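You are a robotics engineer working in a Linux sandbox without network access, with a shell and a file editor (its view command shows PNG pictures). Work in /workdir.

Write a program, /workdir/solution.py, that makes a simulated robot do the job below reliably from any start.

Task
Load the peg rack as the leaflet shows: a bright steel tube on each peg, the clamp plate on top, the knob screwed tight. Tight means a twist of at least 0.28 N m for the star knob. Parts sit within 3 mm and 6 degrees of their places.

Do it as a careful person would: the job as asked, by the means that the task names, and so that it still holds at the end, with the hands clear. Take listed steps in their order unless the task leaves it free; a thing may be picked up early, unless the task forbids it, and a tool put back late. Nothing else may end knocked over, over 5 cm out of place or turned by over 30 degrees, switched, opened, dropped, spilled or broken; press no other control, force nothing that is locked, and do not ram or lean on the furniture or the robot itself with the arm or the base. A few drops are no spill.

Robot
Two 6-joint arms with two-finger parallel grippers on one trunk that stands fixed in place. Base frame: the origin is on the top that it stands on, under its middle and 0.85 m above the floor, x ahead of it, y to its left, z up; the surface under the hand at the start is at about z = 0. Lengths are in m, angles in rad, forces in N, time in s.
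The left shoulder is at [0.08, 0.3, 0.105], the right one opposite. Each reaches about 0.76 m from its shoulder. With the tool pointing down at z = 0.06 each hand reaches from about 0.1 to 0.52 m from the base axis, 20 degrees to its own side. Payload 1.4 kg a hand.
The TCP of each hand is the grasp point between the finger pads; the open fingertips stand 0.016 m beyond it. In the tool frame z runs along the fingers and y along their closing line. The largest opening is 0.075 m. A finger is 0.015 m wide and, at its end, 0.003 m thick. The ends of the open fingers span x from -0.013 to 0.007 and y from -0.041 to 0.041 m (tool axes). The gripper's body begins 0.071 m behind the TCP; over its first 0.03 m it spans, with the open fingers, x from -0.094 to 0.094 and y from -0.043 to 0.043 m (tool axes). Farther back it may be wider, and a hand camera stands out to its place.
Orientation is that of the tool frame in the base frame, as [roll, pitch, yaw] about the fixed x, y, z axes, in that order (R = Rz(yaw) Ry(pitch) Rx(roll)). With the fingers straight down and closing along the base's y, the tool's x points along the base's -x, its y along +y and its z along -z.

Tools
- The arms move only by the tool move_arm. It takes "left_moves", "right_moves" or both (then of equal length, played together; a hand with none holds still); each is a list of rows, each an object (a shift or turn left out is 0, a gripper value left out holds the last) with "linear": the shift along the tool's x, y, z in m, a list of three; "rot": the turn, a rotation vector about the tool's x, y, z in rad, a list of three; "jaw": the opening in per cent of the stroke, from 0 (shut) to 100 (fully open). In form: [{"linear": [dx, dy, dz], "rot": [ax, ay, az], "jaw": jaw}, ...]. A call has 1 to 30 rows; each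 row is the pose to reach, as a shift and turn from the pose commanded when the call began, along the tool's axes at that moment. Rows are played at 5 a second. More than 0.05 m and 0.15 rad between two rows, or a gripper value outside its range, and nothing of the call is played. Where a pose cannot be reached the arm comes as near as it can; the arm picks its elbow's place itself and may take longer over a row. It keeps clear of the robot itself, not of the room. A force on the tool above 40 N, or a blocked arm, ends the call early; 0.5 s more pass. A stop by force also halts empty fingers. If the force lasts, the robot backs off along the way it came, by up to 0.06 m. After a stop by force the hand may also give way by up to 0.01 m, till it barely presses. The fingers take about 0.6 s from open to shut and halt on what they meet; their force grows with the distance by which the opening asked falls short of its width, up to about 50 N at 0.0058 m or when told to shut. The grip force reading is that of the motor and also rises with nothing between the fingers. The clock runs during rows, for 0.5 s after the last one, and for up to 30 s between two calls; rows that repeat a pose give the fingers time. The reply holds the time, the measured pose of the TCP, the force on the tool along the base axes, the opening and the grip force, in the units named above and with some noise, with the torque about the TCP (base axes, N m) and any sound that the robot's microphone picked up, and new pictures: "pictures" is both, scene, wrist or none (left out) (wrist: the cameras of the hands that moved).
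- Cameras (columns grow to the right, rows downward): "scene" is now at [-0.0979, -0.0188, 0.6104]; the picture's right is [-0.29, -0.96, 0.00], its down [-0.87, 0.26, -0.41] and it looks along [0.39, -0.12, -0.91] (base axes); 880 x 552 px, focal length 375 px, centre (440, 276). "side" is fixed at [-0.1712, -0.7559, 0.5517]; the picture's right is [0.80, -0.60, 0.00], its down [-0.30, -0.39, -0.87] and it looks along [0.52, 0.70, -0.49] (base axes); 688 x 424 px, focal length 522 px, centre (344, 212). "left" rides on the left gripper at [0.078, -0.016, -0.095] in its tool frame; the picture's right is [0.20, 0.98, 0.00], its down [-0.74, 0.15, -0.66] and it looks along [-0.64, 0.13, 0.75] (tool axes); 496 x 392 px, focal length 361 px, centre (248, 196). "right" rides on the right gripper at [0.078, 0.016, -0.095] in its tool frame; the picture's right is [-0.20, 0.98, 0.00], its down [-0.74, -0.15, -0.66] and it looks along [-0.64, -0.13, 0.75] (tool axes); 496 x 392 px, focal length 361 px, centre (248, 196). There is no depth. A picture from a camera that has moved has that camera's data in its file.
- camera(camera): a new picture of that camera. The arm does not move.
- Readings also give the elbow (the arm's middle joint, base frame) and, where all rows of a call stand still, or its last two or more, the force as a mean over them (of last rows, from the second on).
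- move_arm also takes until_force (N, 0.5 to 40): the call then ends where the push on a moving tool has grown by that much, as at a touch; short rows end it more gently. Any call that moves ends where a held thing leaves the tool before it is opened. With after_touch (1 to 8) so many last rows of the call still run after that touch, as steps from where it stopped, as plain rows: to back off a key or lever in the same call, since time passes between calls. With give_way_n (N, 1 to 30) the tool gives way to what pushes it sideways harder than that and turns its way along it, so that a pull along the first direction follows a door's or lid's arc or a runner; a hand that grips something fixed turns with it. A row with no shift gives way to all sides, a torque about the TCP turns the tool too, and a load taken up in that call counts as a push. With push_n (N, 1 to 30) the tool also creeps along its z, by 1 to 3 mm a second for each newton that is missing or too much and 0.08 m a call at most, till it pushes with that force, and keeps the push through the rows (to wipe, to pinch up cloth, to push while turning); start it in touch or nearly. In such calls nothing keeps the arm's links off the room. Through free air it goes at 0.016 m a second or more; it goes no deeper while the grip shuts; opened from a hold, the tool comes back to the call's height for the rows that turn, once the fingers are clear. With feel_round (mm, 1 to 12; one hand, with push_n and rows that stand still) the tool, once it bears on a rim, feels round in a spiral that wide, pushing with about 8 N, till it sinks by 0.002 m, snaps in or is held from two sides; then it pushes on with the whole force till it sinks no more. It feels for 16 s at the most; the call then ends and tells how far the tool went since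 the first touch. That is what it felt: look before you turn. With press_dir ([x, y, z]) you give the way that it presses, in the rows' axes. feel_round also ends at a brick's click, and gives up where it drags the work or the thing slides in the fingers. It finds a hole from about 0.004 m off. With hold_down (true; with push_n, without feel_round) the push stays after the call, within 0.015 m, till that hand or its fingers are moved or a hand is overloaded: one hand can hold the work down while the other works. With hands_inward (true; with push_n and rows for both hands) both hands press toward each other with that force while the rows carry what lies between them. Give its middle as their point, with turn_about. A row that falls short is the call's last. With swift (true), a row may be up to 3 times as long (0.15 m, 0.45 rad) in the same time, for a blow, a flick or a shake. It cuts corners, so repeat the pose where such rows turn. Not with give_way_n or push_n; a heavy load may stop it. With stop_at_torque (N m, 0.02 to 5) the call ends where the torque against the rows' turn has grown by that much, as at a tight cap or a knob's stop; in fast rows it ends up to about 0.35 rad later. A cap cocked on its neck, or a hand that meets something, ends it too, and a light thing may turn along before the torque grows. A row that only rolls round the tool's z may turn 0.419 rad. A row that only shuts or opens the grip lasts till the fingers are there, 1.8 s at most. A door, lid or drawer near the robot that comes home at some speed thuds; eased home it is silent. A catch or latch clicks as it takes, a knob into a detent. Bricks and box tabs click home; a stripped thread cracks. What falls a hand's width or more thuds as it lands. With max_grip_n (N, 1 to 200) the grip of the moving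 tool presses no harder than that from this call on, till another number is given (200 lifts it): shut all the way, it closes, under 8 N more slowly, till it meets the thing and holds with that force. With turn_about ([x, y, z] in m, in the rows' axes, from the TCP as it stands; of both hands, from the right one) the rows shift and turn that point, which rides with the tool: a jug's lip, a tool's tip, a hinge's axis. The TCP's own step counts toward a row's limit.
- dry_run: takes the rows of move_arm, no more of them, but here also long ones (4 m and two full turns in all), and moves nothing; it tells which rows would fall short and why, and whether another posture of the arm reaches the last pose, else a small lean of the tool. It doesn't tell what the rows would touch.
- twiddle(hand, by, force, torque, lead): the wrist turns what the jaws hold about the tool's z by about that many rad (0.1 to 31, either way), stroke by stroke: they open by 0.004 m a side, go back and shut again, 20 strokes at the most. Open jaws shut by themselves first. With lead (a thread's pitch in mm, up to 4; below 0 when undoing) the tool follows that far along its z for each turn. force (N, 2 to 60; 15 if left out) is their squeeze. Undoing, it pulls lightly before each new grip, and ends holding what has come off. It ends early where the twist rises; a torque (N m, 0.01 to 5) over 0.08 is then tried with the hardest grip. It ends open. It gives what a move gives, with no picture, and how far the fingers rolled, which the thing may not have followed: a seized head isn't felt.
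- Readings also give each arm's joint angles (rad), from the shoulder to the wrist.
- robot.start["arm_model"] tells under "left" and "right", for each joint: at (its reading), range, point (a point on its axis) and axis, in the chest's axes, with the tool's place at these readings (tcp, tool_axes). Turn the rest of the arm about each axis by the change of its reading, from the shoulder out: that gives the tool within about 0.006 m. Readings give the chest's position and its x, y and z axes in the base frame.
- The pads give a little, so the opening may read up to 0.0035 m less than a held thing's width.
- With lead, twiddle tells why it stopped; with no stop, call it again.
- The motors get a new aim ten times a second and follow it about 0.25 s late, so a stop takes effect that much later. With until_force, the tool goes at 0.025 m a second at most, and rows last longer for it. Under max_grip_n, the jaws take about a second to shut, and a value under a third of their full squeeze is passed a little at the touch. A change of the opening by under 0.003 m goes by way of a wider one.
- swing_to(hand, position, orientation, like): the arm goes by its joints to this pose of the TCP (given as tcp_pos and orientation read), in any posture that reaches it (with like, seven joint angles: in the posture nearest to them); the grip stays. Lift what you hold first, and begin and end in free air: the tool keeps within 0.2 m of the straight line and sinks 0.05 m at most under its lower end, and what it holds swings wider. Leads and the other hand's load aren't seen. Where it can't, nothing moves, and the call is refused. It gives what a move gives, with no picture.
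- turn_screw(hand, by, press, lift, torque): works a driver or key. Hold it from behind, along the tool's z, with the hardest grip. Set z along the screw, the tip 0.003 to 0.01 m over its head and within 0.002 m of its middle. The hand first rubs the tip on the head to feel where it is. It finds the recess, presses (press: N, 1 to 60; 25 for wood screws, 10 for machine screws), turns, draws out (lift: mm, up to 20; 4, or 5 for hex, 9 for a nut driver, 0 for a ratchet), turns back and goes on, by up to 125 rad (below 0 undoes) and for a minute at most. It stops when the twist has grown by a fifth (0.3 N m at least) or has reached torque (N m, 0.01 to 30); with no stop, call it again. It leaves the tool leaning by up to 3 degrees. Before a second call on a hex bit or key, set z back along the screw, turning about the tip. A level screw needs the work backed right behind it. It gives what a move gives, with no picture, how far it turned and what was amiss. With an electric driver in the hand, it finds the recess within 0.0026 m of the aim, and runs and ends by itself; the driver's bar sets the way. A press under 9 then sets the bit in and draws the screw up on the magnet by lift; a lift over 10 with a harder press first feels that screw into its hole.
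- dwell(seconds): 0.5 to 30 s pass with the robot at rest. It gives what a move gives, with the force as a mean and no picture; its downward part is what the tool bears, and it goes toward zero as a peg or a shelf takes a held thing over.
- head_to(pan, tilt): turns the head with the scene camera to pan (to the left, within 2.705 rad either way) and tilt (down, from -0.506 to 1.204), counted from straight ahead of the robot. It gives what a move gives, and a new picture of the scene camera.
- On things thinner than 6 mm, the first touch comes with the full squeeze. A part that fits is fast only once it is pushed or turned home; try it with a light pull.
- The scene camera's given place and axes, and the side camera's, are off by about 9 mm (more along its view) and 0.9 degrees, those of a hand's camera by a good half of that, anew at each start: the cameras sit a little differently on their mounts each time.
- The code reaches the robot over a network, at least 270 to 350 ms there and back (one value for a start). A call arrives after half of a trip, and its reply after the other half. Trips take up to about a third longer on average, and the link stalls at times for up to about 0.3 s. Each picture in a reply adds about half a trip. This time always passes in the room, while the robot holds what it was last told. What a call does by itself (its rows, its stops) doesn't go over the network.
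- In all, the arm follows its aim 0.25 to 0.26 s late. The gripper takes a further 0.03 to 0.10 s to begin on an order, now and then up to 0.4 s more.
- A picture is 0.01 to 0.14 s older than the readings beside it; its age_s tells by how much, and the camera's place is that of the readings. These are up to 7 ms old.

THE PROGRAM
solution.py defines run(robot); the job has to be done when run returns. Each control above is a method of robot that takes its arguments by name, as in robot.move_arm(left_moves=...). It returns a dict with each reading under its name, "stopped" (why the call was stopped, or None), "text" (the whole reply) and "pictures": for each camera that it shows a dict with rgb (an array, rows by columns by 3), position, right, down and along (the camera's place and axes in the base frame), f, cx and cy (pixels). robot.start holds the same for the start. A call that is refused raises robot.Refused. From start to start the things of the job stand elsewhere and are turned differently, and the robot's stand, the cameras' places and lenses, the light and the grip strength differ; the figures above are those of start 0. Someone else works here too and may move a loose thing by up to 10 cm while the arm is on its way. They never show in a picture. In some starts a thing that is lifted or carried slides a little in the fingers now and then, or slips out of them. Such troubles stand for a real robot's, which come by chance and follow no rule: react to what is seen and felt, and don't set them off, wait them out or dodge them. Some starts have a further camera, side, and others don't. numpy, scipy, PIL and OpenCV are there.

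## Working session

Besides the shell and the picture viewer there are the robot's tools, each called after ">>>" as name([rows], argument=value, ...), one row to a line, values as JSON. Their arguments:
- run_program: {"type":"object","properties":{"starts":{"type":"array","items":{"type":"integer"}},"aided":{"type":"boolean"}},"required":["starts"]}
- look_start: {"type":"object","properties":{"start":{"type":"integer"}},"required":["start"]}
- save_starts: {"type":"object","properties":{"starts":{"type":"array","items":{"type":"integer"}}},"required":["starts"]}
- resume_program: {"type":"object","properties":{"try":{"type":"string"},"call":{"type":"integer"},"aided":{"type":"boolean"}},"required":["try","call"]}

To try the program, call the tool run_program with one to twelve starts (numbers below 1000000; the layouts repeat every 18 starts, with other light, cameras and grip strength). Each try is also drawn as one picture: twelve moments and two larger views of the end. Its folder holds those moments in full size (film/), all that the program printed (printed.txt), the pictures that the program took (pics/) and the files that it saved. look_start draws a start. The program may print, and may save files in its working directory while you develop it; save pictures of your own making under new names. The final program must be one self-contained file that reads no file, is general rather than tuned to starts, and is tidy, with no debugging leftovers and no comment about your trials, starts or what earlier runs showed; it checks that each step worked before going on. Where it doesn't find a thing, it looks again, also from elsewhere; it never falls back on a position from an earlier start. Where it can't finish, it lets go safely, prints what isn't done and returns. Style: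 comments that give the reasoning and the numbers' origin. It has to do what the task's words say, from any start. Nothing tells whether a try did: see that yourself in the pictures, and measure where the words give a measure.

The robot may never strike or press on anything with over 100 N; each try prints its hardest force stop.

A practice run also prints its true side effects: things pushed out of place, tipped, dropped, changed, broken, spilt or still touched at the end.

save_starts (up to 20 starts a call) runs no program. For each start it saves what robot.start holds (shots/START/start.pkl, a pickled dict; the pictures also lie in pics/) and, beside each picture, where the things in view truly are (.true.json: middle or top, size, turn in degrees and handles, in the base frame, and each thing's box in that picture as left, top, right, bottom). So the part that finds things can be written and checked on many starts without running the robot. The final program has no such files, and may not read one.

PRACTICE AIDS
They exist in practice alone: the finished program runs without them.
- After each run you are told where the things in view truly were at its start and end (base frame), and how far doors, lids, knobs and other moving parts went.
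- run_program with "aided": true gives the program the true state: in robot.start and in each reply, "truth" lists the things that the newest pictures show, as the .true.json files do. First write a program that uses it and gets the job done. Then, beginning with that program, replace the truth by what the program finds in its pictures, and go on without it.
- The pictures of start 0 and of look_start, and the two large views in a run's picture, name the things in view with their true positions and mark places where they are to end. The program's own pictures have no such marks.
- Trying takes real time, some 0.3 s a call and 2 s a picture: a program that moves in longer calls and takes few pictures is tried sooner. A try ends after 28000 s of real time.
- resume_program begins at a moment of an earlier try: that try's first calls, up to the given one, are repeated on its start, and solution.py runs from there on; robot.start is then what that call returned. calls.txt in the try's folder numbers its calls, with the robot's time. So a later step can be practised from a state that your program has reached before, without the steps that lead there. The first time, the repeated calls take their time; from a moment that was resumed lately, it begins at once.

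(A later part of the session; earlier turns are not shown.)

>>> run_program(starts=[7200,7201,7202,7203,7204,7205,7206,7207,7208,7209,7210,7211], aided=false)

```text
start 7200: the program ran to its end; ended at 1006 s after 396 calls; force stops 0; side effects: none; picture: runs/034_start7200/film.png
truly, at the start (base frame, m): bright tube middle [0.406, 0.294, 0.016], turned 98.0 degrees; bright tube middle [0.349, 0.134, 0.042], turned 24.0 degrees; bright tube middle [0.404, 0.192, 0.03], turned -31.0 degrees; bright tube middle [0.136, -0.126, 0.03], turned -39.0 degrees; bright tube middle [0.253, 0.265, 0.042], turned -19.0 degrees; bright tube middle [0.173, 0.014, 0.03], turned -85.0 degrees; clamp plate middle [0.275, -0.2, 0.031], turned -70.0 degrees; star knob middle [0.163, -0.373, 0.016], turned 125.0 degrees; black cylinder middle [0.461, -0.136, 0.059], turned 58.0 degrees; black cylinder middle [0.41, -0.083, 0.059], turned 21.0 degrees; black cylinder middle [0.512, -0.081, 0.059], turned 95.0 degrees; black cylinder middle [0.563, 0.078, 0.059], turned -90.0 degrees; black cylinder middle [0.46, -0.03, 0.059], turned -16.0 degrees; black cylinder middle [0.509, 0.024, 0.059], turned -53.0 degrees; bath rack leaflet middle [0.707, -0.264, 0.133], turned -92.0 degrees; peg rack middle [0.275, -0.03, 0.069], turned -90.0 degrees
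truly, at the end (base frame, m): bright tube middle [0.316, -0.056, 0.052], turned -110.0 degrees; bright tube middle [0.273, 0.019, 0.052], turned 8.0 degrees; bright tube middle [0.23, -0.056, 0.052], turned -82.0 degrees; bright tube middle [0.273, -0.081, 0.052], turned -64.0 degrees; bright tube middle [0.316, -0.006, 0.052], turned -61.0 degrees; bright tube middle [0.23, -0.005, 0.052], turned -96.0 degrees; clamp plate middle [0.273, -0.031, 0.091], turned -30.0 degrees; star knob middle [0.273, -0.031, 0.126], turned 153.0 degrees
truly, parts that move: loose back film margin turns from -100 (shut) to 100 (open) degrees: -0 at the start, -0 to -0 on the way, -0 at the end; emergency stop button slides from 0 (shut) to 5 (open) mm: 0 at the start, 0 to 0 on the way, 0 at the end; loose front film margin turns from -100 (shut) to 100 (open) degrees: 0.1 at the start, 0.1 to 0.1 on the way, 0.1 at the end
The rack is loaded and the knob is tight, at 0.47 N m.

start 7201: the program ran to its end; ended at 918 s after 362 calls; force stops 0; side effects: none; picture: runs/034_start7201/film.png
truly, at the start (base frame, m): bright tube middle [0.381, 0.001, 0.03], turned -71.0 degrees; bright tube middle [0.293, 0.035, 0.042], turned 124.0 degrees; bright tube middle [0.142, -0.05, 0.03], turned 128.0 degrees; bright tube middle [0.148, 0.094, 0.016], turned -155.0 degrees; bright tube middle [0.413, 0.139, 0.03], turned 81.0 degrees; bright tube middle [0.224, 0.209, 0.03], turned 171.0 degrees; clamp plate middle [0.275, -0.3, 0.031], turned -70.0 degrees; star knob middle [0.139, -0.389, 0.016], turned -56.0 degrees; black cylinder middle [0.461, -0.236, 0.059], turned 58.0 degrees; loose back film margin middle [0.423, 0.401, 0.169], turned to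 -0.0 degrees (shut -100.0, open 100.0); black cylinder middle [0.41, -0.183, 0.059], turned 21.0 degrees; black cylinder middle [0.512, -0.181, 0.059], turned 95.0 degrees; emergency stop button middle [0.287, 0.436, 0.145], slid to 0.0 (shut 0.0, open 0.005); wooden dowel middle [0.323, 0.44, 0.049], turned -55.0 degrees; black cylinder middle [0.46, -0.13, 0.059], turned -16.0 degrees; teach pendant middle [0.379, 0.522, 0.101], turned -90.0 degrees
truly, at the end (base frame, m): bright tube middle [0.273, -0.179, 0.052], turned -82.0 degrees; bright tube middle [0.318, -0.105, 0.052], turned 54.0 degrees; bright tube middle [0.231, -0.105, 0.052], turned 108.0 degrees; bright tube middle [0.317, -0.155, 0.052], turned 170.0 degrees; bright tube middle [0.275, -0.079, 0.052], turned 50.0 degrees; bright tube middle [0.231, -0.154, 0.052], turned 141.0 degrees; clamp plate middle [0.274, -0.13, 0.091], turned -31.0 degrees; star knob middle [0.274, -0.13, 0.126], turned 65.0 degrees
truly, parts that move: loose back film margin turns from -100 (shut) to 100 (open) degrees: -0 at the start, -0 to -0 on the way, -0 at the end; emergency stop button slides from 0 (shut) to 5 (open) mm: 0 at the start, 0 to 0 on the way, 0 at the end; loose front film margin turns from -100 (shut) to 100 (open) degrees: 0.1 at the start, 0.1 to 0.1 on the way, 0.1 at the end; control box main switch turns from 0 (shut) to 90 (open) degrees: 0 at the start, 0 to 0 on the way, 0 at the end
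Setback: the tube is not as it was seen
The rack is loaded and the knob is tight, at 0.45 N m.

start 7202: the program ran to its end; ended at 1060 s after 401 calls; force stops 0; side effects: none; picture: runs/034_start7202/film.png
truly, at the start (base frame, m): bright tube middle [0.357, 0.02, 0.016], turned 92.0 degrees; bright tube middle [0.325, 0.161, 0.03], turned 47.0 degrees; bright tube middle [0.263, 0.021, 0.042], turned 66.0 degrees; bright tube middle [0.25, 0.237, 0.03], turned 39.0 degrees; bright tube middle [0.175, -0.017, 0.042], turned 134.0 degrees; bright tube middle [0.128, 0.053, 0.03], turned -16.0 degrees; clamp plate middle [0.262, -0.292, 0.031], turned 6.0 degrees; star knob middle [0.232, -0.413, 0.028], turned 12.0 degrees; black cylinder middle [0.411, -0.236, 0.059], turned 58.0 degrees; black cylinder middle [0.36, -0.183, 0.059], turned 21.0 degrees; black cylinder middle [0.462, -0.181, 0.059], turned 95.0 degrees; black cylinder middle [0.41, -0.13, 0.059], turned -16.0 degrees; peg rack middle [0.225, -0.13, 0.069], turned -90.0 degrees; green kit board middle [0.225, -0.13, 0.006], turned -90.0 degrees; red fixture board middle [0.428, 0.494, 0.072], turned -88.0 degrees; teach pendant middle [0.329, 0.522, 0.101], turned -90.0 degrees
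truly, at the end (base frame, m): bright tube middle [0.267, -0.156, 0.052], turned 43.0 degrees; bright tube middle [0.18, -0.154, 0.052], turned -45.0 degrees; bright tube middle [0.267, -0.106, 0.052], turned 115.0 degrees; bright tube middle [0.223, -0.18, 0.052], turned -21.0 degrees; bright tube middle [0.224, -0.08, 0.052], turned 115.0 degrees; bright tube middle [0.181, -0.105, 0.052], turned -26.0 degrees; clamp plate middle [0.223, -0.13, 0.091], turned 29.0 degrees; star knob middle [0.224, -0.13, 0.126], turned 76.0 degrees
truly, parts that move: emergency stop button slides from 0 (shut) to 5 (open) mm: 0 at the start, 0 to 0 on the way, 0 at the end; loose back film margin turns from -100 (shut) to 100 (open) degrees: -0 at the start, -0 to -0 on the way, -0 at the end; loose front film margin turns from -100 (shut) to 100 (open) degrees: 0.1 at the start, 0.1 to 0.1 on the way, 0.1 at the end
The rack is loaded and the knob is tight, at 0.56 N m.

start 7203: the program ran to its end; ended at 987 s after 392 calls; force stops 0; side effects: none; picture: runs/034_start7203/film.png
truly, at the start (base frame, m): bright tube middle [0.136, 0.185, 0.016], turned -92.0 degrees; bright tube middle [0.191, 0.327, 0.016], turned 14.0 degrees; bright tube middle [0.284, 0.188, 0.042], turned -152.0 degrees; bright tube middle [0.401, 0.205, 0.03], turned -139.0 degrees; bright tube middle [0.153, 0.117, 0.03], turned 20.0 degrees; bright tube middle [0.389, 0.145, 0.03], turned 4.0 degrees; clamp plate middle [0.318, -0.203, 0.031], turned 177.0 degrees; star knob middle [0.186, -0.358, 0.016], turned 135.0 degrees; black cylinder middle [0.461, -0.136, 0.059], turned 58.0 degrees; loose back film margin middle [0.423, 0.501, 0.169], turned to -0.0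 degrees (shut -100.0, open 100.0); black cylinder middle [0.41, -0.083, 0.059], turned 21.0 degrees; black cylinder middle [0.512, -0.081, 0.059], turned 95.0 degrees; wooden dowel middle [0.323, 0.54, 0.049], turned -55.0 degrees; emergency stop button middle [0.287, 0.536, 0.145], slid to 0.0 (shut 0.0, open 0.005); black cylinder middle [0.563, 0.078, 0.059], turned -90.0 degrees; black cylinder middle [0.46, -0.03, 0.059], turned -16.0 degrees
truly, at the end (base frame, m): bright tube middle [0.274, -0.079, 0.052], turned -46.0 degrees; bright tube middle [0.317, -0.055, 0.052], turned -8.0 degrees; bright tube middle [0.317, -0.005, 0.052], turned 177.0 degrees; bright tube middle [0.231, -0.004, 0.052], turned 170.0 degrees; bright tube middle [0.231, -0.054, 0.052], turned 19.0 degrees; bright tube middle [0.275, 0.021, 0.052], turned -26.0 degrees; clamp plate middle [0.274, -0.03, 0.091], turned -151.0 degrees; star knob middle [0.274, -0.03, 0.126], turned -138.0 degrees
truly, parts that move: loose back film margin turns from -100 (shut) to 100 (open) degrees: -0 at the start, -0 to -0 on the way, -0 at the end; emergency stop button slides from 0 (shut) to 5 (open) mm: 0 at the start, 0 to 0 on the way, 0 at the end; loose front film margin turns from -100 (shut) to 100 (open) degrees: 0.1 at the start, 0.1 to 0.1 on the way, 0.1 at the end
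The rack is loaded and the knob is tight, at 0.44 N m.

start 7204: the program ran to its end; ended at 1117 s after 421 calls; force stops 0; side effects: none; picture: runs/034_start7204/film.png
truly, at the start (base frame, m): bright tube middle [0.387, 0.138, 0.03], turned -143.0 degrees; bright tube middle [0.136, -0.158, 0.03], turned 171.0 degrees; bright tube middle [0.38, 0.241, 0.03], turned 115.0 degrees; bright tube middle [0.146, 0.053, 0.016], turned 97.0 degrees; bright tube middle [0.397, -0.054, 0.03], turned 17.0 degrees; bright tube middle [0.33, 0.047, 0.042], turned -89.0 degrees; clamp plate middle [0.328, -0.384, 0.026], turned -90.0 degrees; star knob middle [0.178, -0.387, 0.019], turned 42.0 degrees; black cylinder middle [0.461, -0.186, 0.059], turned 58.0 degrees; black cylinder middle [0.41, -0.133, 0.059], turned 21.0 degrees; black cylinder middle [0.512, -0.131, 0.059], turned 95.0 degrees; emergency stop button middle [0.287, 0.486, 0.145], slid to 0.0 (shut 0.0, open 0.005); black cylinder middle [0.46, -0.08, 0.059], turned -16.0 degrees; peg rack middle [0.275, -0.08, 0.069], turned -90.0 degrees; teach pendant middle [0.379, 0.572, 0.101], turned -90.0 degrees; green kit board middle [0.275, -0.08, 0.006], turned -90.0 degrees
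truly, at the end (base frame, m): bright tube middle [0.317, -0.056, 0.052], turned -165.0 degrees; bright tube middle [0.23, -0.106, 0.052], turned 161.0 degrees; bright tube middle [0.273, -0.13, 0.052], turned 28.0 degrees; bright tube middle [0.316, -0.106, 0.052], turned 23.0 degrees; bright tube middle [0.23, -0.055, 0.052], turned -9.0 degrees; bright tube middle [0.273, -0.031, 0.052], turned -105.0 degrees; clamp plate middle [0.273, -0.081, 0.091], turned -90.0 degrees; star knob middle [0.274, -0.081, 0.126], turned 152.0 degrees
truly, parts that move: emergency stop button slides from 0 (shut) to 5 (open) mm: 0 at the start, 0 to 0 on the way, 0 at the end; loose back film margin turns from -100 (shut) to 100 (open) degrees: -0 at the start, -0 to -0 on the way, -0 at the end; loose front film margin turns from -100 (shut) to 100 (open) degrees: 0.1 at the start, 0.1 to 0.1 on the way, 0.1 at the end
Setback: the tube is not as it was seen
The rack is loaded and the knob is tight, at 0.50 N m.

start 7205: the program ran to its end; ended at 875 s after 356 calls; force stops 0; side effects: none; picture: runs/034_start7205/film.png
truly, at the start (base frame, m): bright tube middle [0.172, 0.193, 0.03], turned 123.0 degrees; bright tube middle [0.147, -0.033, 0.03], turned -179.0 degrees; bright tube middle [0.396, 0.24, 0.03], turned 12.0 degrees; bright tube middle [0.417, 0.123, 0.03], turned -177.0 degrees; bright tube middle [0.153, 0.025, 0.03], turned -144.0 degrees; bright tube middle [0.253, 0.33, 0.03], turned -38.0 degrees; clamp plate middle [0.204, -0.196, 0.028], turned 1.0 degrees; star knob middle [0.33, -0.187, 0.028], turned -57.0 degrees; black cylinder middle [0.461, -0.136, 0.059], turned 58.0 degrees; black cylinder middle [0.41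, -0.083, 0.059], turned 21.0 degrees; black cylinder middle [0.512, -0.081, 0.059], turned 95.0 degrees; emergency stop button middle [0.287, 0.536, 0.145], slid to 0.0 (shut 0.0, open 0.005); black cylinder middle [0.563, 0.078, 0.059], turned -90.0 degrees; black cylinder middle [0.46, -0.03, 0.059], turned -16.0 degrees; black cylinder middle [0.509, 0.024, 0.059], turned -53.0 degrees; peg rack middle [0.275, -0.03, 0.069], turned -90.0 degrees
truly, at the end (base frame, m): bright tube middle [0.231, -0.055, 0.052], turned 83.0 degrees; bright tube middle [0.274, -0.081, 0.052], turned 151.0 degrees; bright tube middle [0.275, 0.02, 0.052], turned -28.0 degrees; bright tube middle [0.318, -0.005, 0.052], turned 168.0 degrees; bright tube middle [0.231, -0.005, 0.052], turned -155.0 degrees; bright tube middle [0.317, -0.055, 0.052], turned -30.0 degrees; clamp plate middle [0.274, -0.03, 0.091], turned -30.0 degrees; star knob middle [0.274, -0.03, 0.126], turned -27.0 degrees
truly, parts that move: emergency stop button slides from 0 (shut) to 5 (open) mm: 0 at the start, 0 to 0 on the way, 0 at the end; loose back film margin turns from -100 (shut) to 100 (open) degrees: -0 at the start, -0 to -0 on the way, -0 at the end; loose front film margin turns from -100 (shut) to 100 (open) degrees: 0.1 at the start, 0.1 to 0.1 on the way, 0.1 at the end
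The rack is loaded and the knob is tight, at 0.59 N m.

start 7206: the program ran to its end; ended at 954 s after 374 calls; force stops 0; side effects: none; picture: runs/034_start7206/film.png
truly, at the start (base frame, m): bright tube middle [0.201, 0.509, 0.03], turned -89.0 degrees; bright tube middle [0.151, 0.458, 0.03], turned -58.0 degrees; bright tube middle [0.383, 0.242, 0.03], turned -112.0 degrees; bright tube middle [0.324, 0.358, 0.042], turned 62.0 degrees; bright tube middle [0.287, 0.538, 0.03], turned 158.0 degrees; bright tube middle [0.309, 0.445, 0.042], turned -134.0 degrees; clamp plate middle [0.164, -0.002, 0.026], turned 130.0 degrees; star knob middle [0.209, -0.183, 0.016], turned -3.0 degrees; black cylinder middle [0.509, 0.224, 0.059], turned -53.0 degrees; black cylinder middle [0.46, 0.17, 0.059], turned -16.0 degrees; black cylinder middle [0.563, 0.278, 0.059], turned -90.0 degrees; black cylinder middle [0.41, 0.117, 0.059], turned 21.0 degrees; peg rack middle [0.275, 0.17, 0.069], turned -90.0 degrees; green kit board middle [0.275, 0.17, 0.006], turned -90.0 degrees; black cylinder middle [0.512, 0.119, 0.059], turned 95.0 degrees; black cylinder middle [0.461, 0.064, 0.059], turned 58.0 degrees
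truly, at the end (base frame, m): bright tube middle [0.232, 0.197, 0.052], turned -87.0 degrees; bright tube middle [0.231, 0.147, 0.052], turned 32.0 degrees; bright tube middle [0.318, 0.195, 0.052], turned -122.0 degrees; bright tube middle [0.276, 0.222, 0.052], turned 31.0 degrees; bright tube middle [0.318, 0.145, 0.052], turned 147.0 degrees; bright tube middle [0.274, 0.121, 0.052], turned 156.0 degrees; clamp plate middle [0.275, 0.171, 0.091], turned 149.0 degrees; star knob middle [0.275, 0.171, 0.126], turned 29.0 degrees
truly, parts that move: loose back film margin turns from -100 (shut) to 100 (open) degrees: -0 at the start, -0 to -0 on the way, -0 at the end; emergency stop button slides from 0 (shut) to 5 (open) mm: 0 at the start, 0 to 0 on the way, 0 at the end; loose front film margin turns from -100 (shut) to 100 (open) degrees: 0.1 at the start, 0.1 to 0.1 on the way, 0.1 at the end
Setback: the tube is not as it was seen
Setback: the tube is not as it was seen
The rack is loaded and the knob is tight, at 0.46 N m.

start 7207: the program ran to its end; ended at 1143 s after 430 calls; force stops 0; side effects: none; picture: runs/034_start7207/film.png
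truly, at the start (base frame, m): bright tube middle [0.354, 0.161, 0.016], turned -87.0 degrees; bright tube middle [0.265, 0.313, 0.042], turned 8.0 degrees; bright tube middle [0.301, 0.377, 0.03], turned -32.0 degrees; bright tube middle [0.108, -0.105, 0.03], turned -49.0 degrees; bright tube middle [0.112, 0.155, 0.016], turned 101.0 degrees; bright tube middle [0.101, 0.092, 0.03], turned -114.0 degrees; clamp plate middle [0.225, -0.15, 0.031], turned -70.0 degrees; star knob middle [0.182, -0.33, 0.016], turned 72.0 degrees; black cylinder middle [0.513, 0.128, 0.059], turned -90.0 degrees; black cylinder middle [0.411, -0.086, 0.059], turned 58.0 degrees; black cylinder middle [0.459, 0.074, 0.059], turned -53.0 degrees; bath rack leaflet middle [0.646, -0.218, 0.133], turned -93.0 degrees; black cylinder middle [0.36, -0.033, 0.059], turned 21.0 degrees; black cylinder middle [0.462, -0.031, 0.059], turned 95.0 degrees; black cylinder middle [0.41, 0.02, 0.059], turned -16.0 degrees; wooden dowel middle [0.273, 0.59, 0.049], turned -55.0 degrees
truly, at the end (base frame, m): bright tube middle [0.267, -0.006, 0.052], turned 21.0 degrees; bright tube middle [0.225, 0.069, 0.052], turned -51.0 degrees; bright tube middle [0.181, -0.005, 0.052], turned -180.0 degrees; bright tube middle [0.224, -0.031, 0.052], turned -59.0 degrees; bright tube middle [0.267, 0.045, 0.052], turned -158.0 degrees; bright tube middle [0.182, 0.045, 0.052], turned -122.0 degrees; clamp plate middle [0.224, 0.02, 0.091], turned -30.0 degrees; star knob middle [0.225, 0.02, 0.126], turned -170.0 degrees
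truly, parts that move: loose back film margin turns from -100 (shut) to 100 (open) degrees: -0 at the start, -0 to -0 on the way, -0 at the end; emergency stop button slides from 0 (shut) to 5 (open) mm: 0 at the start, 0 to 0 on the way, 0 at the end; loose front film margin turns from -100 (shut) to 100 (open) degrees: 0.1 at the start, 0.1 to 0.1 on the way, 0.1 at the end
Setback: the tube is not as it was seen
The rack is loaded and the knob is tight, at 0.49 N m.

start 7208: the program ran to its end; ended at 855 s after 347 calls; force stops 0; side effects: none; picture: runs/034_start7208/film.png
truly, at the start (base frame, m): bright tube middle [0.378, 0.109, 0.03], turned 87.0 degrees; bright tube middle [0.143, 0.162, 0.03], turned 2.0 degrees; bright tube middle [0.198, 0.213, 0.042], turned -50.0 degrees; bright tube middle [0.399, 0.198, 0.03], turned 125.0 degrees; bright tube middle [0.275, 0.096, 0.042], turned -178.0 degrees; bright tube middle [0.167, -0.048, 0.03], turned 130.0 degrees; clamp plate middle [0.345, -0.204, 0.028], turned -1.0 degrees; star knob middle [0.296, -0.382, 0.016], turned -161.0 degrees; black cylinder middle [0.461, -0.136, 0.059], turned 58.0 degrees; black cylinder middle [0.41, -0.083, 0.059], turned 21.0 degrees; black cylinder middle [0.512, -0.081, 0.059], turned 95.0 degrees; black cylinder middle [0.563, 0.078, 0.059], turned -90.0 degrees; black cylinder middle [0.46, -0.03, 0.059], turned -16.0 degrees; black cylinder middle [0.509, 0.024, 0.059], turned -53.0 degrees; peg rack middle [0.275, -0.03, 0.069], turned -90.0 degrees; bath rack leaflet middle [0.707, -0.227, 0.133], turned -101.0 degrees
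truly, at the end (base frame, m): bright tube middle [0.274, 0.02, 0.052], turned 65.0 degrees; bright tube middle [0.273, -0.079, 0.052], turned -49.0 degrees; bright tube middle [0.317, -0.055, 0.052], turned -91.0 degrees; bright tube middle [0.317, -0.005, 0.052], turned 95.0 degrees; bright tube middle [0.23, -0.054, 0.052], turned 161.0 degrees; bright tube middle [0.23, -0.004, 0.052], turned 143.0 degrees; clamp plate middle [0.274, -0.029, 0.091], turned 29.0 degrees; star knob middle [0.274, -0.03, 0.126], turned -112.0 degrees
truly, parts that move: loose back film margin turns from -100 (shut) to 100 (open) degrees: -0 at the start, -0 to -0 on the way, -0 at the end; control box main switch turns from 0 (shut) to 90 (open) degrees: 0 at the start, 0 to 0 on the way, 0 at the end; emergency stop button slides from 0 (shut) to 5 (open) mm: 0 at the start, 0 to 0 on the way, 0 at the end
The rack is loaded and the knob is tight, at 0.56 N m.

start 7209: the program ran to its end; ended at 1092 s after 417 calls; force stops 0; side effects: none; picture: runs/034_start7209/film.png
truly, at the start (base frame, m): bright tube middle [0.405, -0.211, 0.03], turned -23.0 degrees; bright tube middle [0.333, -0.074, 0.016], turned -177.0 degrees; bright tube middle [0.224, -0.077, 0.03], turned -28.0 degrees; bright tube middle [0.389, -0.391, 0.03], turned 19.0 degrees; bright tube middle [0.142, -0.184, 0.03], turned 40.0 degrees; bright tube middle [0.175, -0.275, 0.03], turned 149.0 degrees; clamp plate middle [0.165, -0.595, 0.026], turned 95.0 degrees; star knob middle [0.287, -0.77, 0.021], turned 8.0 degrees; teach pendant middle [0.379, 0.222, 0.101], turned -90.0 degrees; black cylinder middle [0.509, -0.376, 0.059], turned -53.0 degrees; loose front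 film margin middle [0.283, 0.211, 0.072], turned to 0.1 degrees (shut -100.0, open 100.0); black cylinder middle [0.46, -0.43, 0.059], turned -16.0 degrees; black cylinder middle [0.563, -0.322, 0.059], turned -90.0 degrees; red fixture board middle [0.478, 0.194, 0.072], turned -88.0 degrees; emergency stop button middle [0.287, 0.136, 0.145], slid to 0.0 (shut 0.0, open 0.005); loose back film margin middle [0.423, 0.101, 0.169], turned to -0.0 degrees (shut -100.0, open 100.0)
truly, at the end (base frame, m): bright tube middle [0.317, -0.405, 0.052], turned -58.0 degrees; bright tube middle [0.317, -0.455, 0.052], turned -146.0 degrees; bright tube middle [0.273, -0.48, 0.052], turned -126.0 degrees; bright tube middle [0.274, -0.38, 0.052], turned 108.0 degrees; bright tube middle [0.23, -0.454, 0.052], turned -113.0 degrees; bright tube middle [0.23, -0.405, 0.052], turned 169.0 degrees; clamp plate middle [0.273, -0.43, 0.091], turned 150.0 degrees; star knob middle [0.274, -0.43, 0.126], turned -179.0 degrees
truly, parts that move: loose front film margin turns from -100 (shut) to 100 (open) degrees: 0.1 at the start, 0.1 to 0.1 on the way, 0.1 at the end; emergency stop button slides from 0 (shut) to 5 (open) mm: 0 at the start, 0 to 0 on the way, 0 at the end; loose back film margin turns from -100 (shut) to 100 (open) degrees: -0 at the start, -0 to -0 on the way, -0 at the end
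Setback: the right arm was stopped: stopped in row 4 (right hand): the held thing left the tool; the commanded pose is now the measured one
Setback: the star knob cannot be gripped as it lies
The rack is loaded and the knob is tight, at 0.44 N m.

start 7210: the program ran to its end; ended at 1308 s after 510 calls; force stops 0; side effects: none; picture: runs/034_start7210/film.png
truly, at the start (base frame, m): bright tube middle [0.218, -0.094, 0.03], turned 84.0 degrees; bright tube middle [0.281, -0.563, 0.042], turned 13.0 degrees; bright tube middle [0.162, -0.145, 0.03], turned -62.0 degrees; bright tube middle [0.407, -0.318, 0.016], turned -91.0 degrees; bright tube middle [0.396, -0.146, 0.016], turned -7.0 degrees; bright tube middle [0.416, -0.192, 0.03], turned 132.0 degrees; clamp plate middle [0.168, -0.605, 0.027], turned -175.0 degrees; star knob middle [0.298, -0.776, 0.016], turned 101.0 degrees; teach pendant middle [0.379, 0.222, 0.101], turned -90.0 degrees; black cylinder middle [0.509, -0.376, 0.059], turned -53.0 degrees; loose front film margin middle [0.283, 0.211, 0.072], turned to 0.1 degrees (shut -100.0, open 100.0); black cylinder middle [0.46, -0.43, 0.059], turned -16.0 degrees; red fixture board middle [0.478, 0.194, 0.072], turned -88.0 degrees; black cylinder middle [0.563, -0.322, 0.059], turned -90.0 degrees; emergency stop button middle [0.287, 0.136, 0.145], slid to 0.0 (shut 0.0, open 0.005); loose back film margin middle [0.423, 0.101, 0.169], turned to -0.0 degrees (shut -100.0, open 100.0)
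truly, at the end (base frame, m): bright tube middle [0.276, -0.38, 0.052], turned 12.0 degrees; bright tube middle [0.274, -0.48, 0.052], turned 22.0 degrees; bright tube middle [0.231, -0.454, 0.052], turned 55.0 degrees; bright tube middle [0.232, -0.404, 0.052], turned 138.0 degrees; bright tube middle [0.318, -0.456, 0.052], turned 119.0 degrees; bright tube middle [0.318, -0.406, 0.052], turned 43.0 degrees; clamp plate middle [0.275, -0.431, 0.091], turned 29.0 degrees; star knob middle [0.275, -0.43, 0.126], turned 122.0 degrees
truly, parts that move: loose front film margin turns from -100 (shut) to 100 (open) degrees: 0.1 at the start, 0.1 to 0.1 on the way, 0.1 at the end; emergency stop button slides from 0 (shut) to 5 (open) mm: 0 at the start, 0 to 0 on the way, 0 at the end; loose back film margin turns from -100 (shut) to 100 (open) degrees: -0 at the start, -0 to -0 on the way, -0 at the end
Setback: the tube is not as it was seen
Setback: the right arm was stopped: stopped in row 4 (right hand): the held thing left the tool; the commanded pose is now the measured one
Setback: the right hand is held up
Setback: the fingers are held up on their way round the star knob
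The rack is loaded and the knob is tight, at 0.48 N m.

start 7211: the program ran to its end; ended at 1081 s after 407 calls; force stops 0; side effects: none; picture: runs/034_start7211/film.png
truly, at the start (base frame, m): bright tube middle [0.403, 0.071, 0.03], turned 7.0 degrees; bright tube middle [0.167, 0.306, 0.016], turned 43.0 degrees; bright tube middle [0.142, 0.217, 0.03], turned 28.0 degrees; bright tube middle [0.295, 0.333, 0.016], turned 4.0 degrees; bright tube middle [0.407, 0.265, 0.03], turned -66.0 degrees; bright tube middle [0.167, 0.127, 0.03], turned 158.0 degrees; clamp plate middle [0.312, -0.199, 0.031], turned -178.0 degrees; star knob middle [0.166, -0.095, 0.016], turned 173.0 degrees; black cylinder middle [0.461, -0.136, 0.059], turned 58.0 degrees; black cylinder middle [0.41, -0.083, 0.059], turned 21.0 degrees; black cylinder middle [0.512, -0.081, 0.059], turned 95.0 degrees; emergency stop button middle [0.287, 0.536, 0.145], slid to 0.0 (shut 0.0, open 0.005); black cylinder middle [0.563, 0.078, 0.059], turned -90.0 degrees; black cylinder middle [0.46, -0.03, 0.059], turned -16.0 degrees; black cylinder middle [0.509, 0.024, 0.059], turned -53.0 degrees; peg rack middle [0.275, -0.03, 0.069], turned -90.0 degrees
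truly, at the end (base frame, m): bright tube middle [0.316, -0.005, 0.052], turned -17.0 degrees; bright tube middle [0.314, -0.056, 0.052], turned -124.0 degrees; bright tube middle [0.27, -0.078, 0.052], turned 75.0 degrees; bright tube middle [0.273, 0.021, 0.052], turned 137.0 degrees; bright tube middle [0.23, -0.002, 0.052], turned -129.0 degrees; bright tube middle [0.228, -0.052, 0.052], turned 155.0 degrees; clamp plate middle [0.271, -0.029, 0.091], turned -152.0 degrees; star knob middle [0.272, -0.029, 0.126], turned 82.0 degrees
truly, parts that move: emergency stop button slides from 0 (shut) to 5 (open) mm: 0 at the start, 0 to 0 on the way, 0 at the end; loose back film margin turns from -100 (shut) to 100 (open) degrees: -0 at the start, -0 to -0 on the way, -0 at the end; control box main switch turns from 0 (shut) to 90 (open) degrees: 0 at the start, 0 to 0 on the way, 0 at the end; loose front film margin turns from -100 (shut) to 100 (open) degrees: 0.1 at the start, 0.1 to 0.1 on the way, 0.1 at the end
Setback: the tube is not as it was seen
The rack is loaded and the knob is tight, at 0.48 N m.
```

View /workdir/runs/034_start7210/film.png

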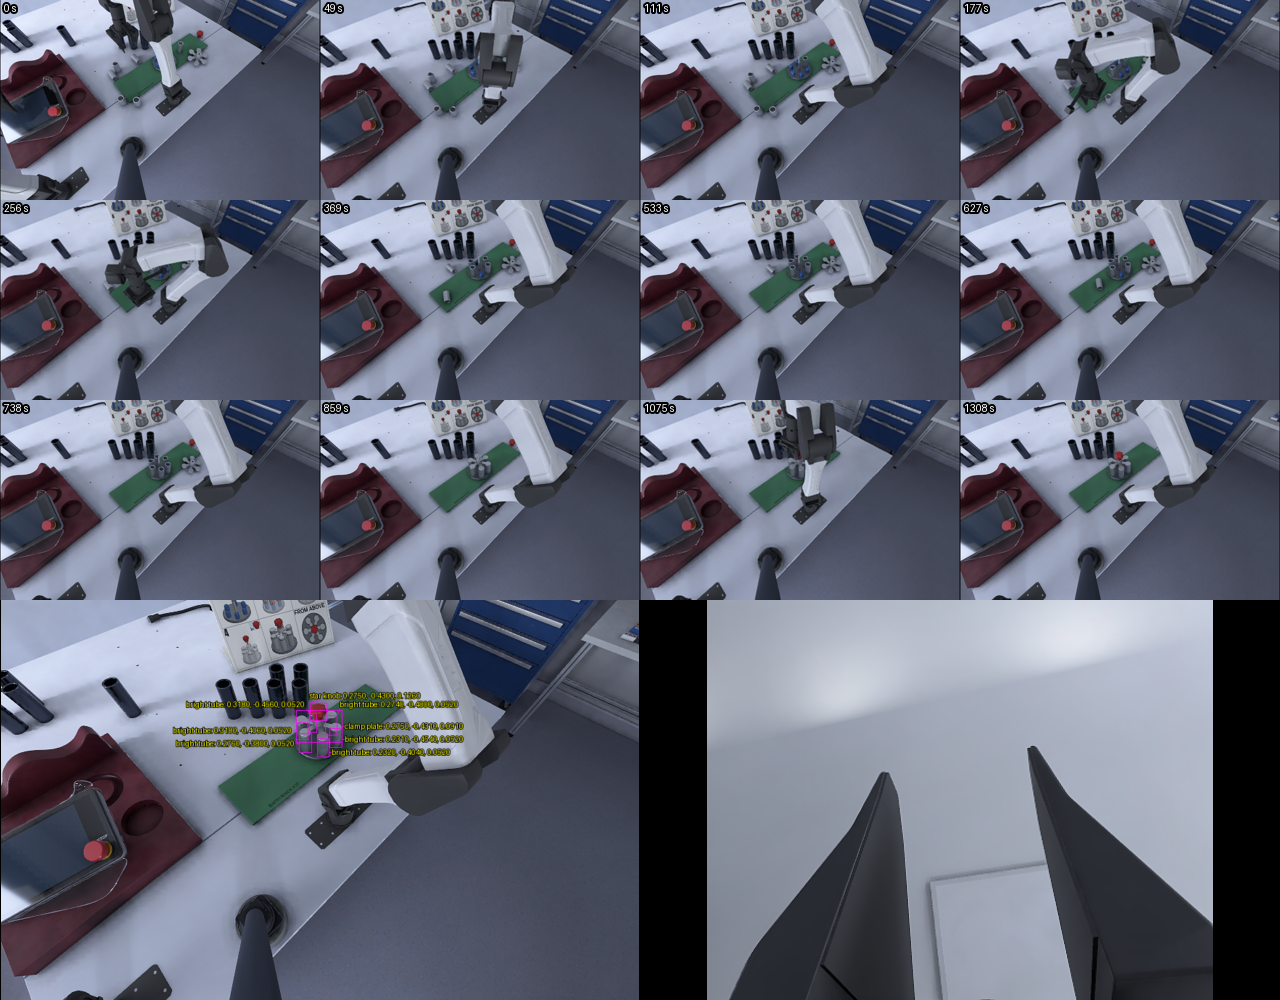

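View /workdir/runs/034_start7209/film.png

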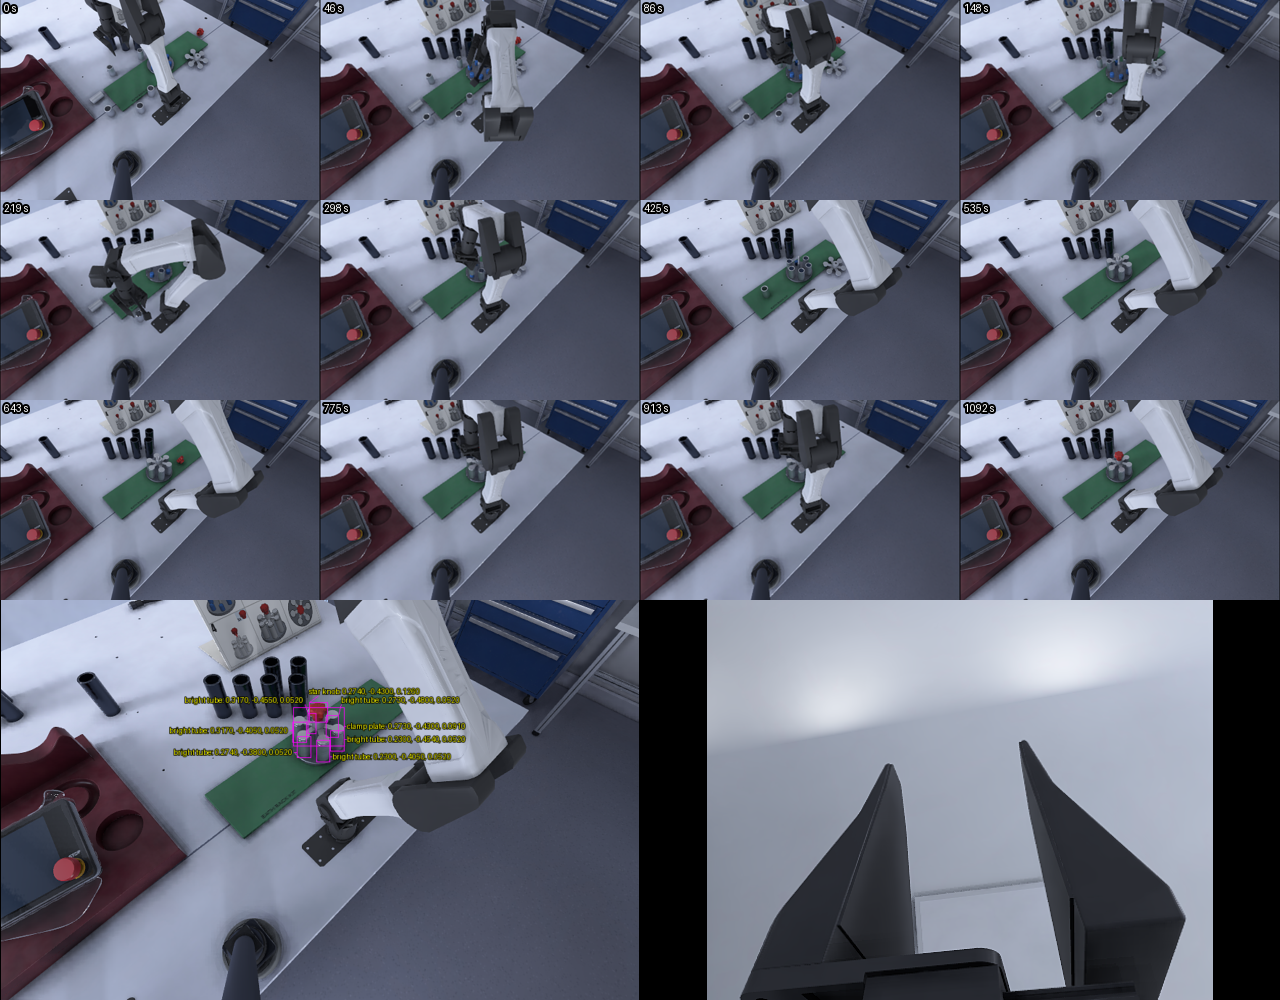

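View /workdir/runs/034_start7211/film.png

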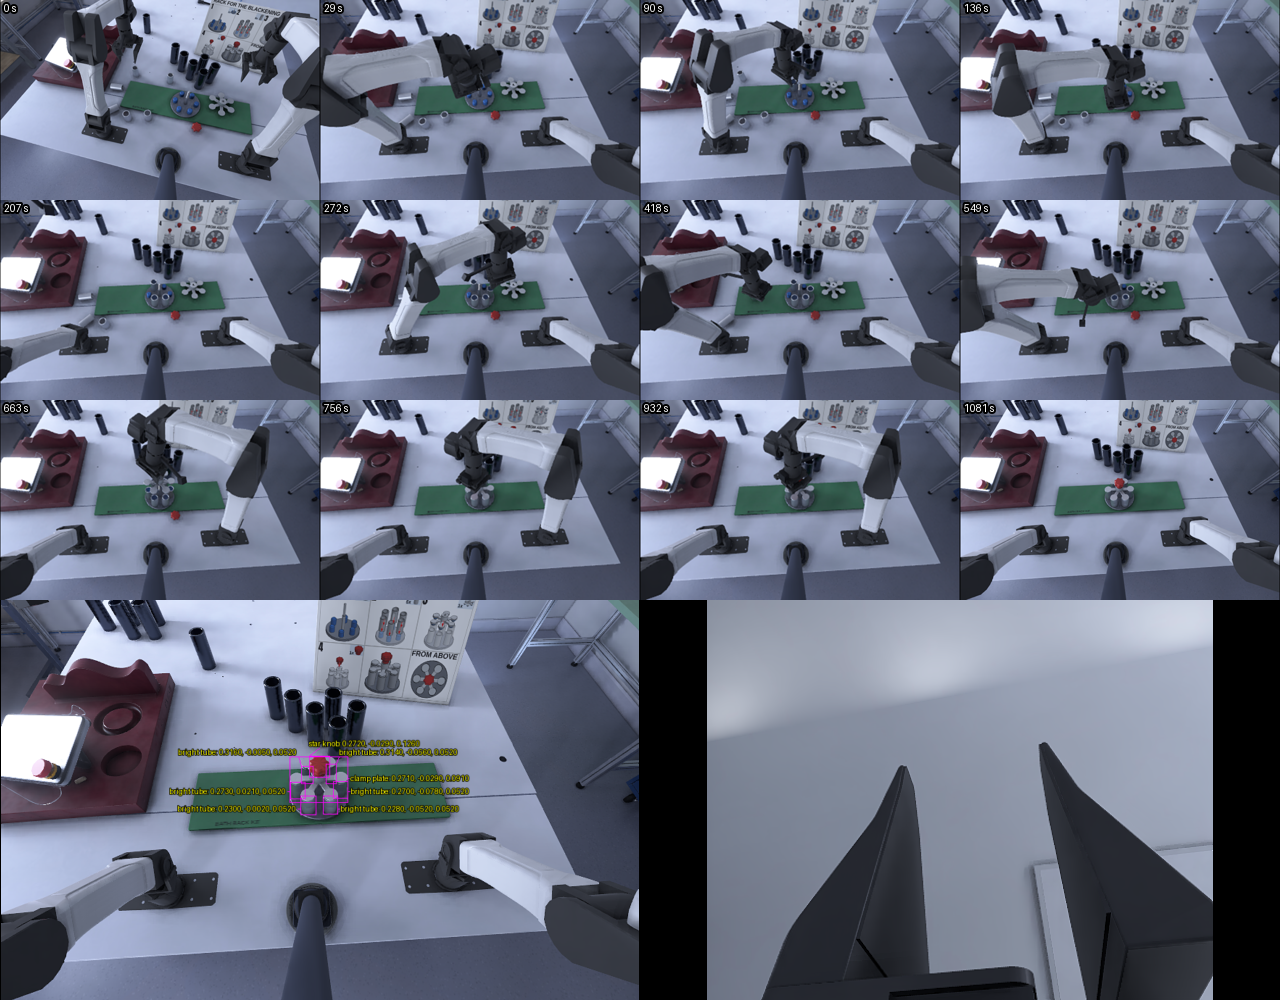

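```bash
cd /workdir && ls runs/034_start7210 runs/034_start7210/film && grep -n "left the tool" runs/034_start72{09,10}/calls.txt | cut -c1-250; sed -n 1,5p runs/034_start7210/calls.txt | cut -c1-250; ls runs/034_start7210/pics | grep png | tail -60 | tr '\n' ' '
```

```text
runs/034_start7210:
calls.txt
film
film.png
pics
printed.txt
solution.py

runs/034_start7210/film:
00_0s.png
01_49s.png
02_111s.png
03_177s.png
04_256s.png
05_369s.png
06_533s.png
07_627s.png
08_738s.png
09_859s.png
10_1075s.png
11_1308s.png
1 5.5 s move_arm
2 11.4 s move_arm
3 13.1 s head_to
4 14.7 s head_to
5 20.4 s swing_to
218_right.png 220_scene.png 223_right.png 224_right.png 225_right.png 226_right.png 227_right.png 229_right.png 230_right.png 231_right.png 233_right.png 235_scene.png 237_right.png 238_right.png 245_right.png 250_right.png 252_scene.png 255_right.png 256_right.png 262_right.png 269_right.png 271_scene.png 274_right.png 275_right.png 276_right.png 277_right.png 282_right.png 283_right.png 284_right.png 292_right.png 295_scene.png 298_right.png 299_right.png 300_right.png 301_right.png 309_right.png 311_right.png 317_right.png 319_scene.png 321_right.png 323_right.png 324_right.png 325_right.png 326_right.png 331_right.png 332_right.png 336_scene.png 339_right.png 340_right.png 341_right.png 342_right.png 349_right.png 355_right.png 358_scene.png 361_right.png 362_right.png 363_right.png 369_right.png 370_right.png 561_right.png 
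```

```bash
cd /workdir && python3 - <<'EOF'
import cv2,numpy as np,glob,os
d='runs/034_start7210/pics/'
fs=[f for f in sorted(glob.glob(d+'*.png')) if 269<=int(os.path.basename(f)[:3])<=358]
ims=[]
for f in fs:
    im=cv2.imread(f)
    if 'scene' in f: im=im[60:300,330:634]
    im=cv2.resize(im,(256,202)); cv2.putText(im,os.path.basename(f)[:-4],(3,14),0,0.5,(0,255,255),1); ims.append(im)
while len(ims)%6: ims.append(0*ims[0])
cv2.imwrite('v/m7210.png',np.vstack([np.hstack(ims[i:i+6]) for i in range(0,len(ims),6)]))
EOF
cat runs/034_start7210/printed.txt; grep -n "swing_to" runs/034_start7210/calls.txt | tr '\n' ';'
```

```text
Setback: the tube is not as it was seen
Setback: the right arm was stopped: stopped in row 4 (right hand): the held thing left the tool; the commanded pose is now the measured one
Setback: the right hand is held up
Setback: the fingers are held up on their way round the star knob
The rack is loaded and the knob is tight, at 0.48 N m.
5:5 20.4 s swing_to;35:35 114.5 s swing_to;55:55 169.7 s swing_to;62:62 192.7 s swing_to;81:81 246.3 s swing_to;103:103 317.1 s swing_to;123:123 372.8 s swing_to;142:142 427.0 s swing_to;164:164 485.5 s swing_to;176:176 520.8 s swing_to;182:182 536.5 s swing_to;196:196 587.2 s swing_to;212:212 630.9 s swing_to;230:230 682.1 s swing_to;253:253 740.5 s swing_to;276:276 807.3 s swing_to;292:292 862.9 s swing_to;313:313 920.9 s swing_to;
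```

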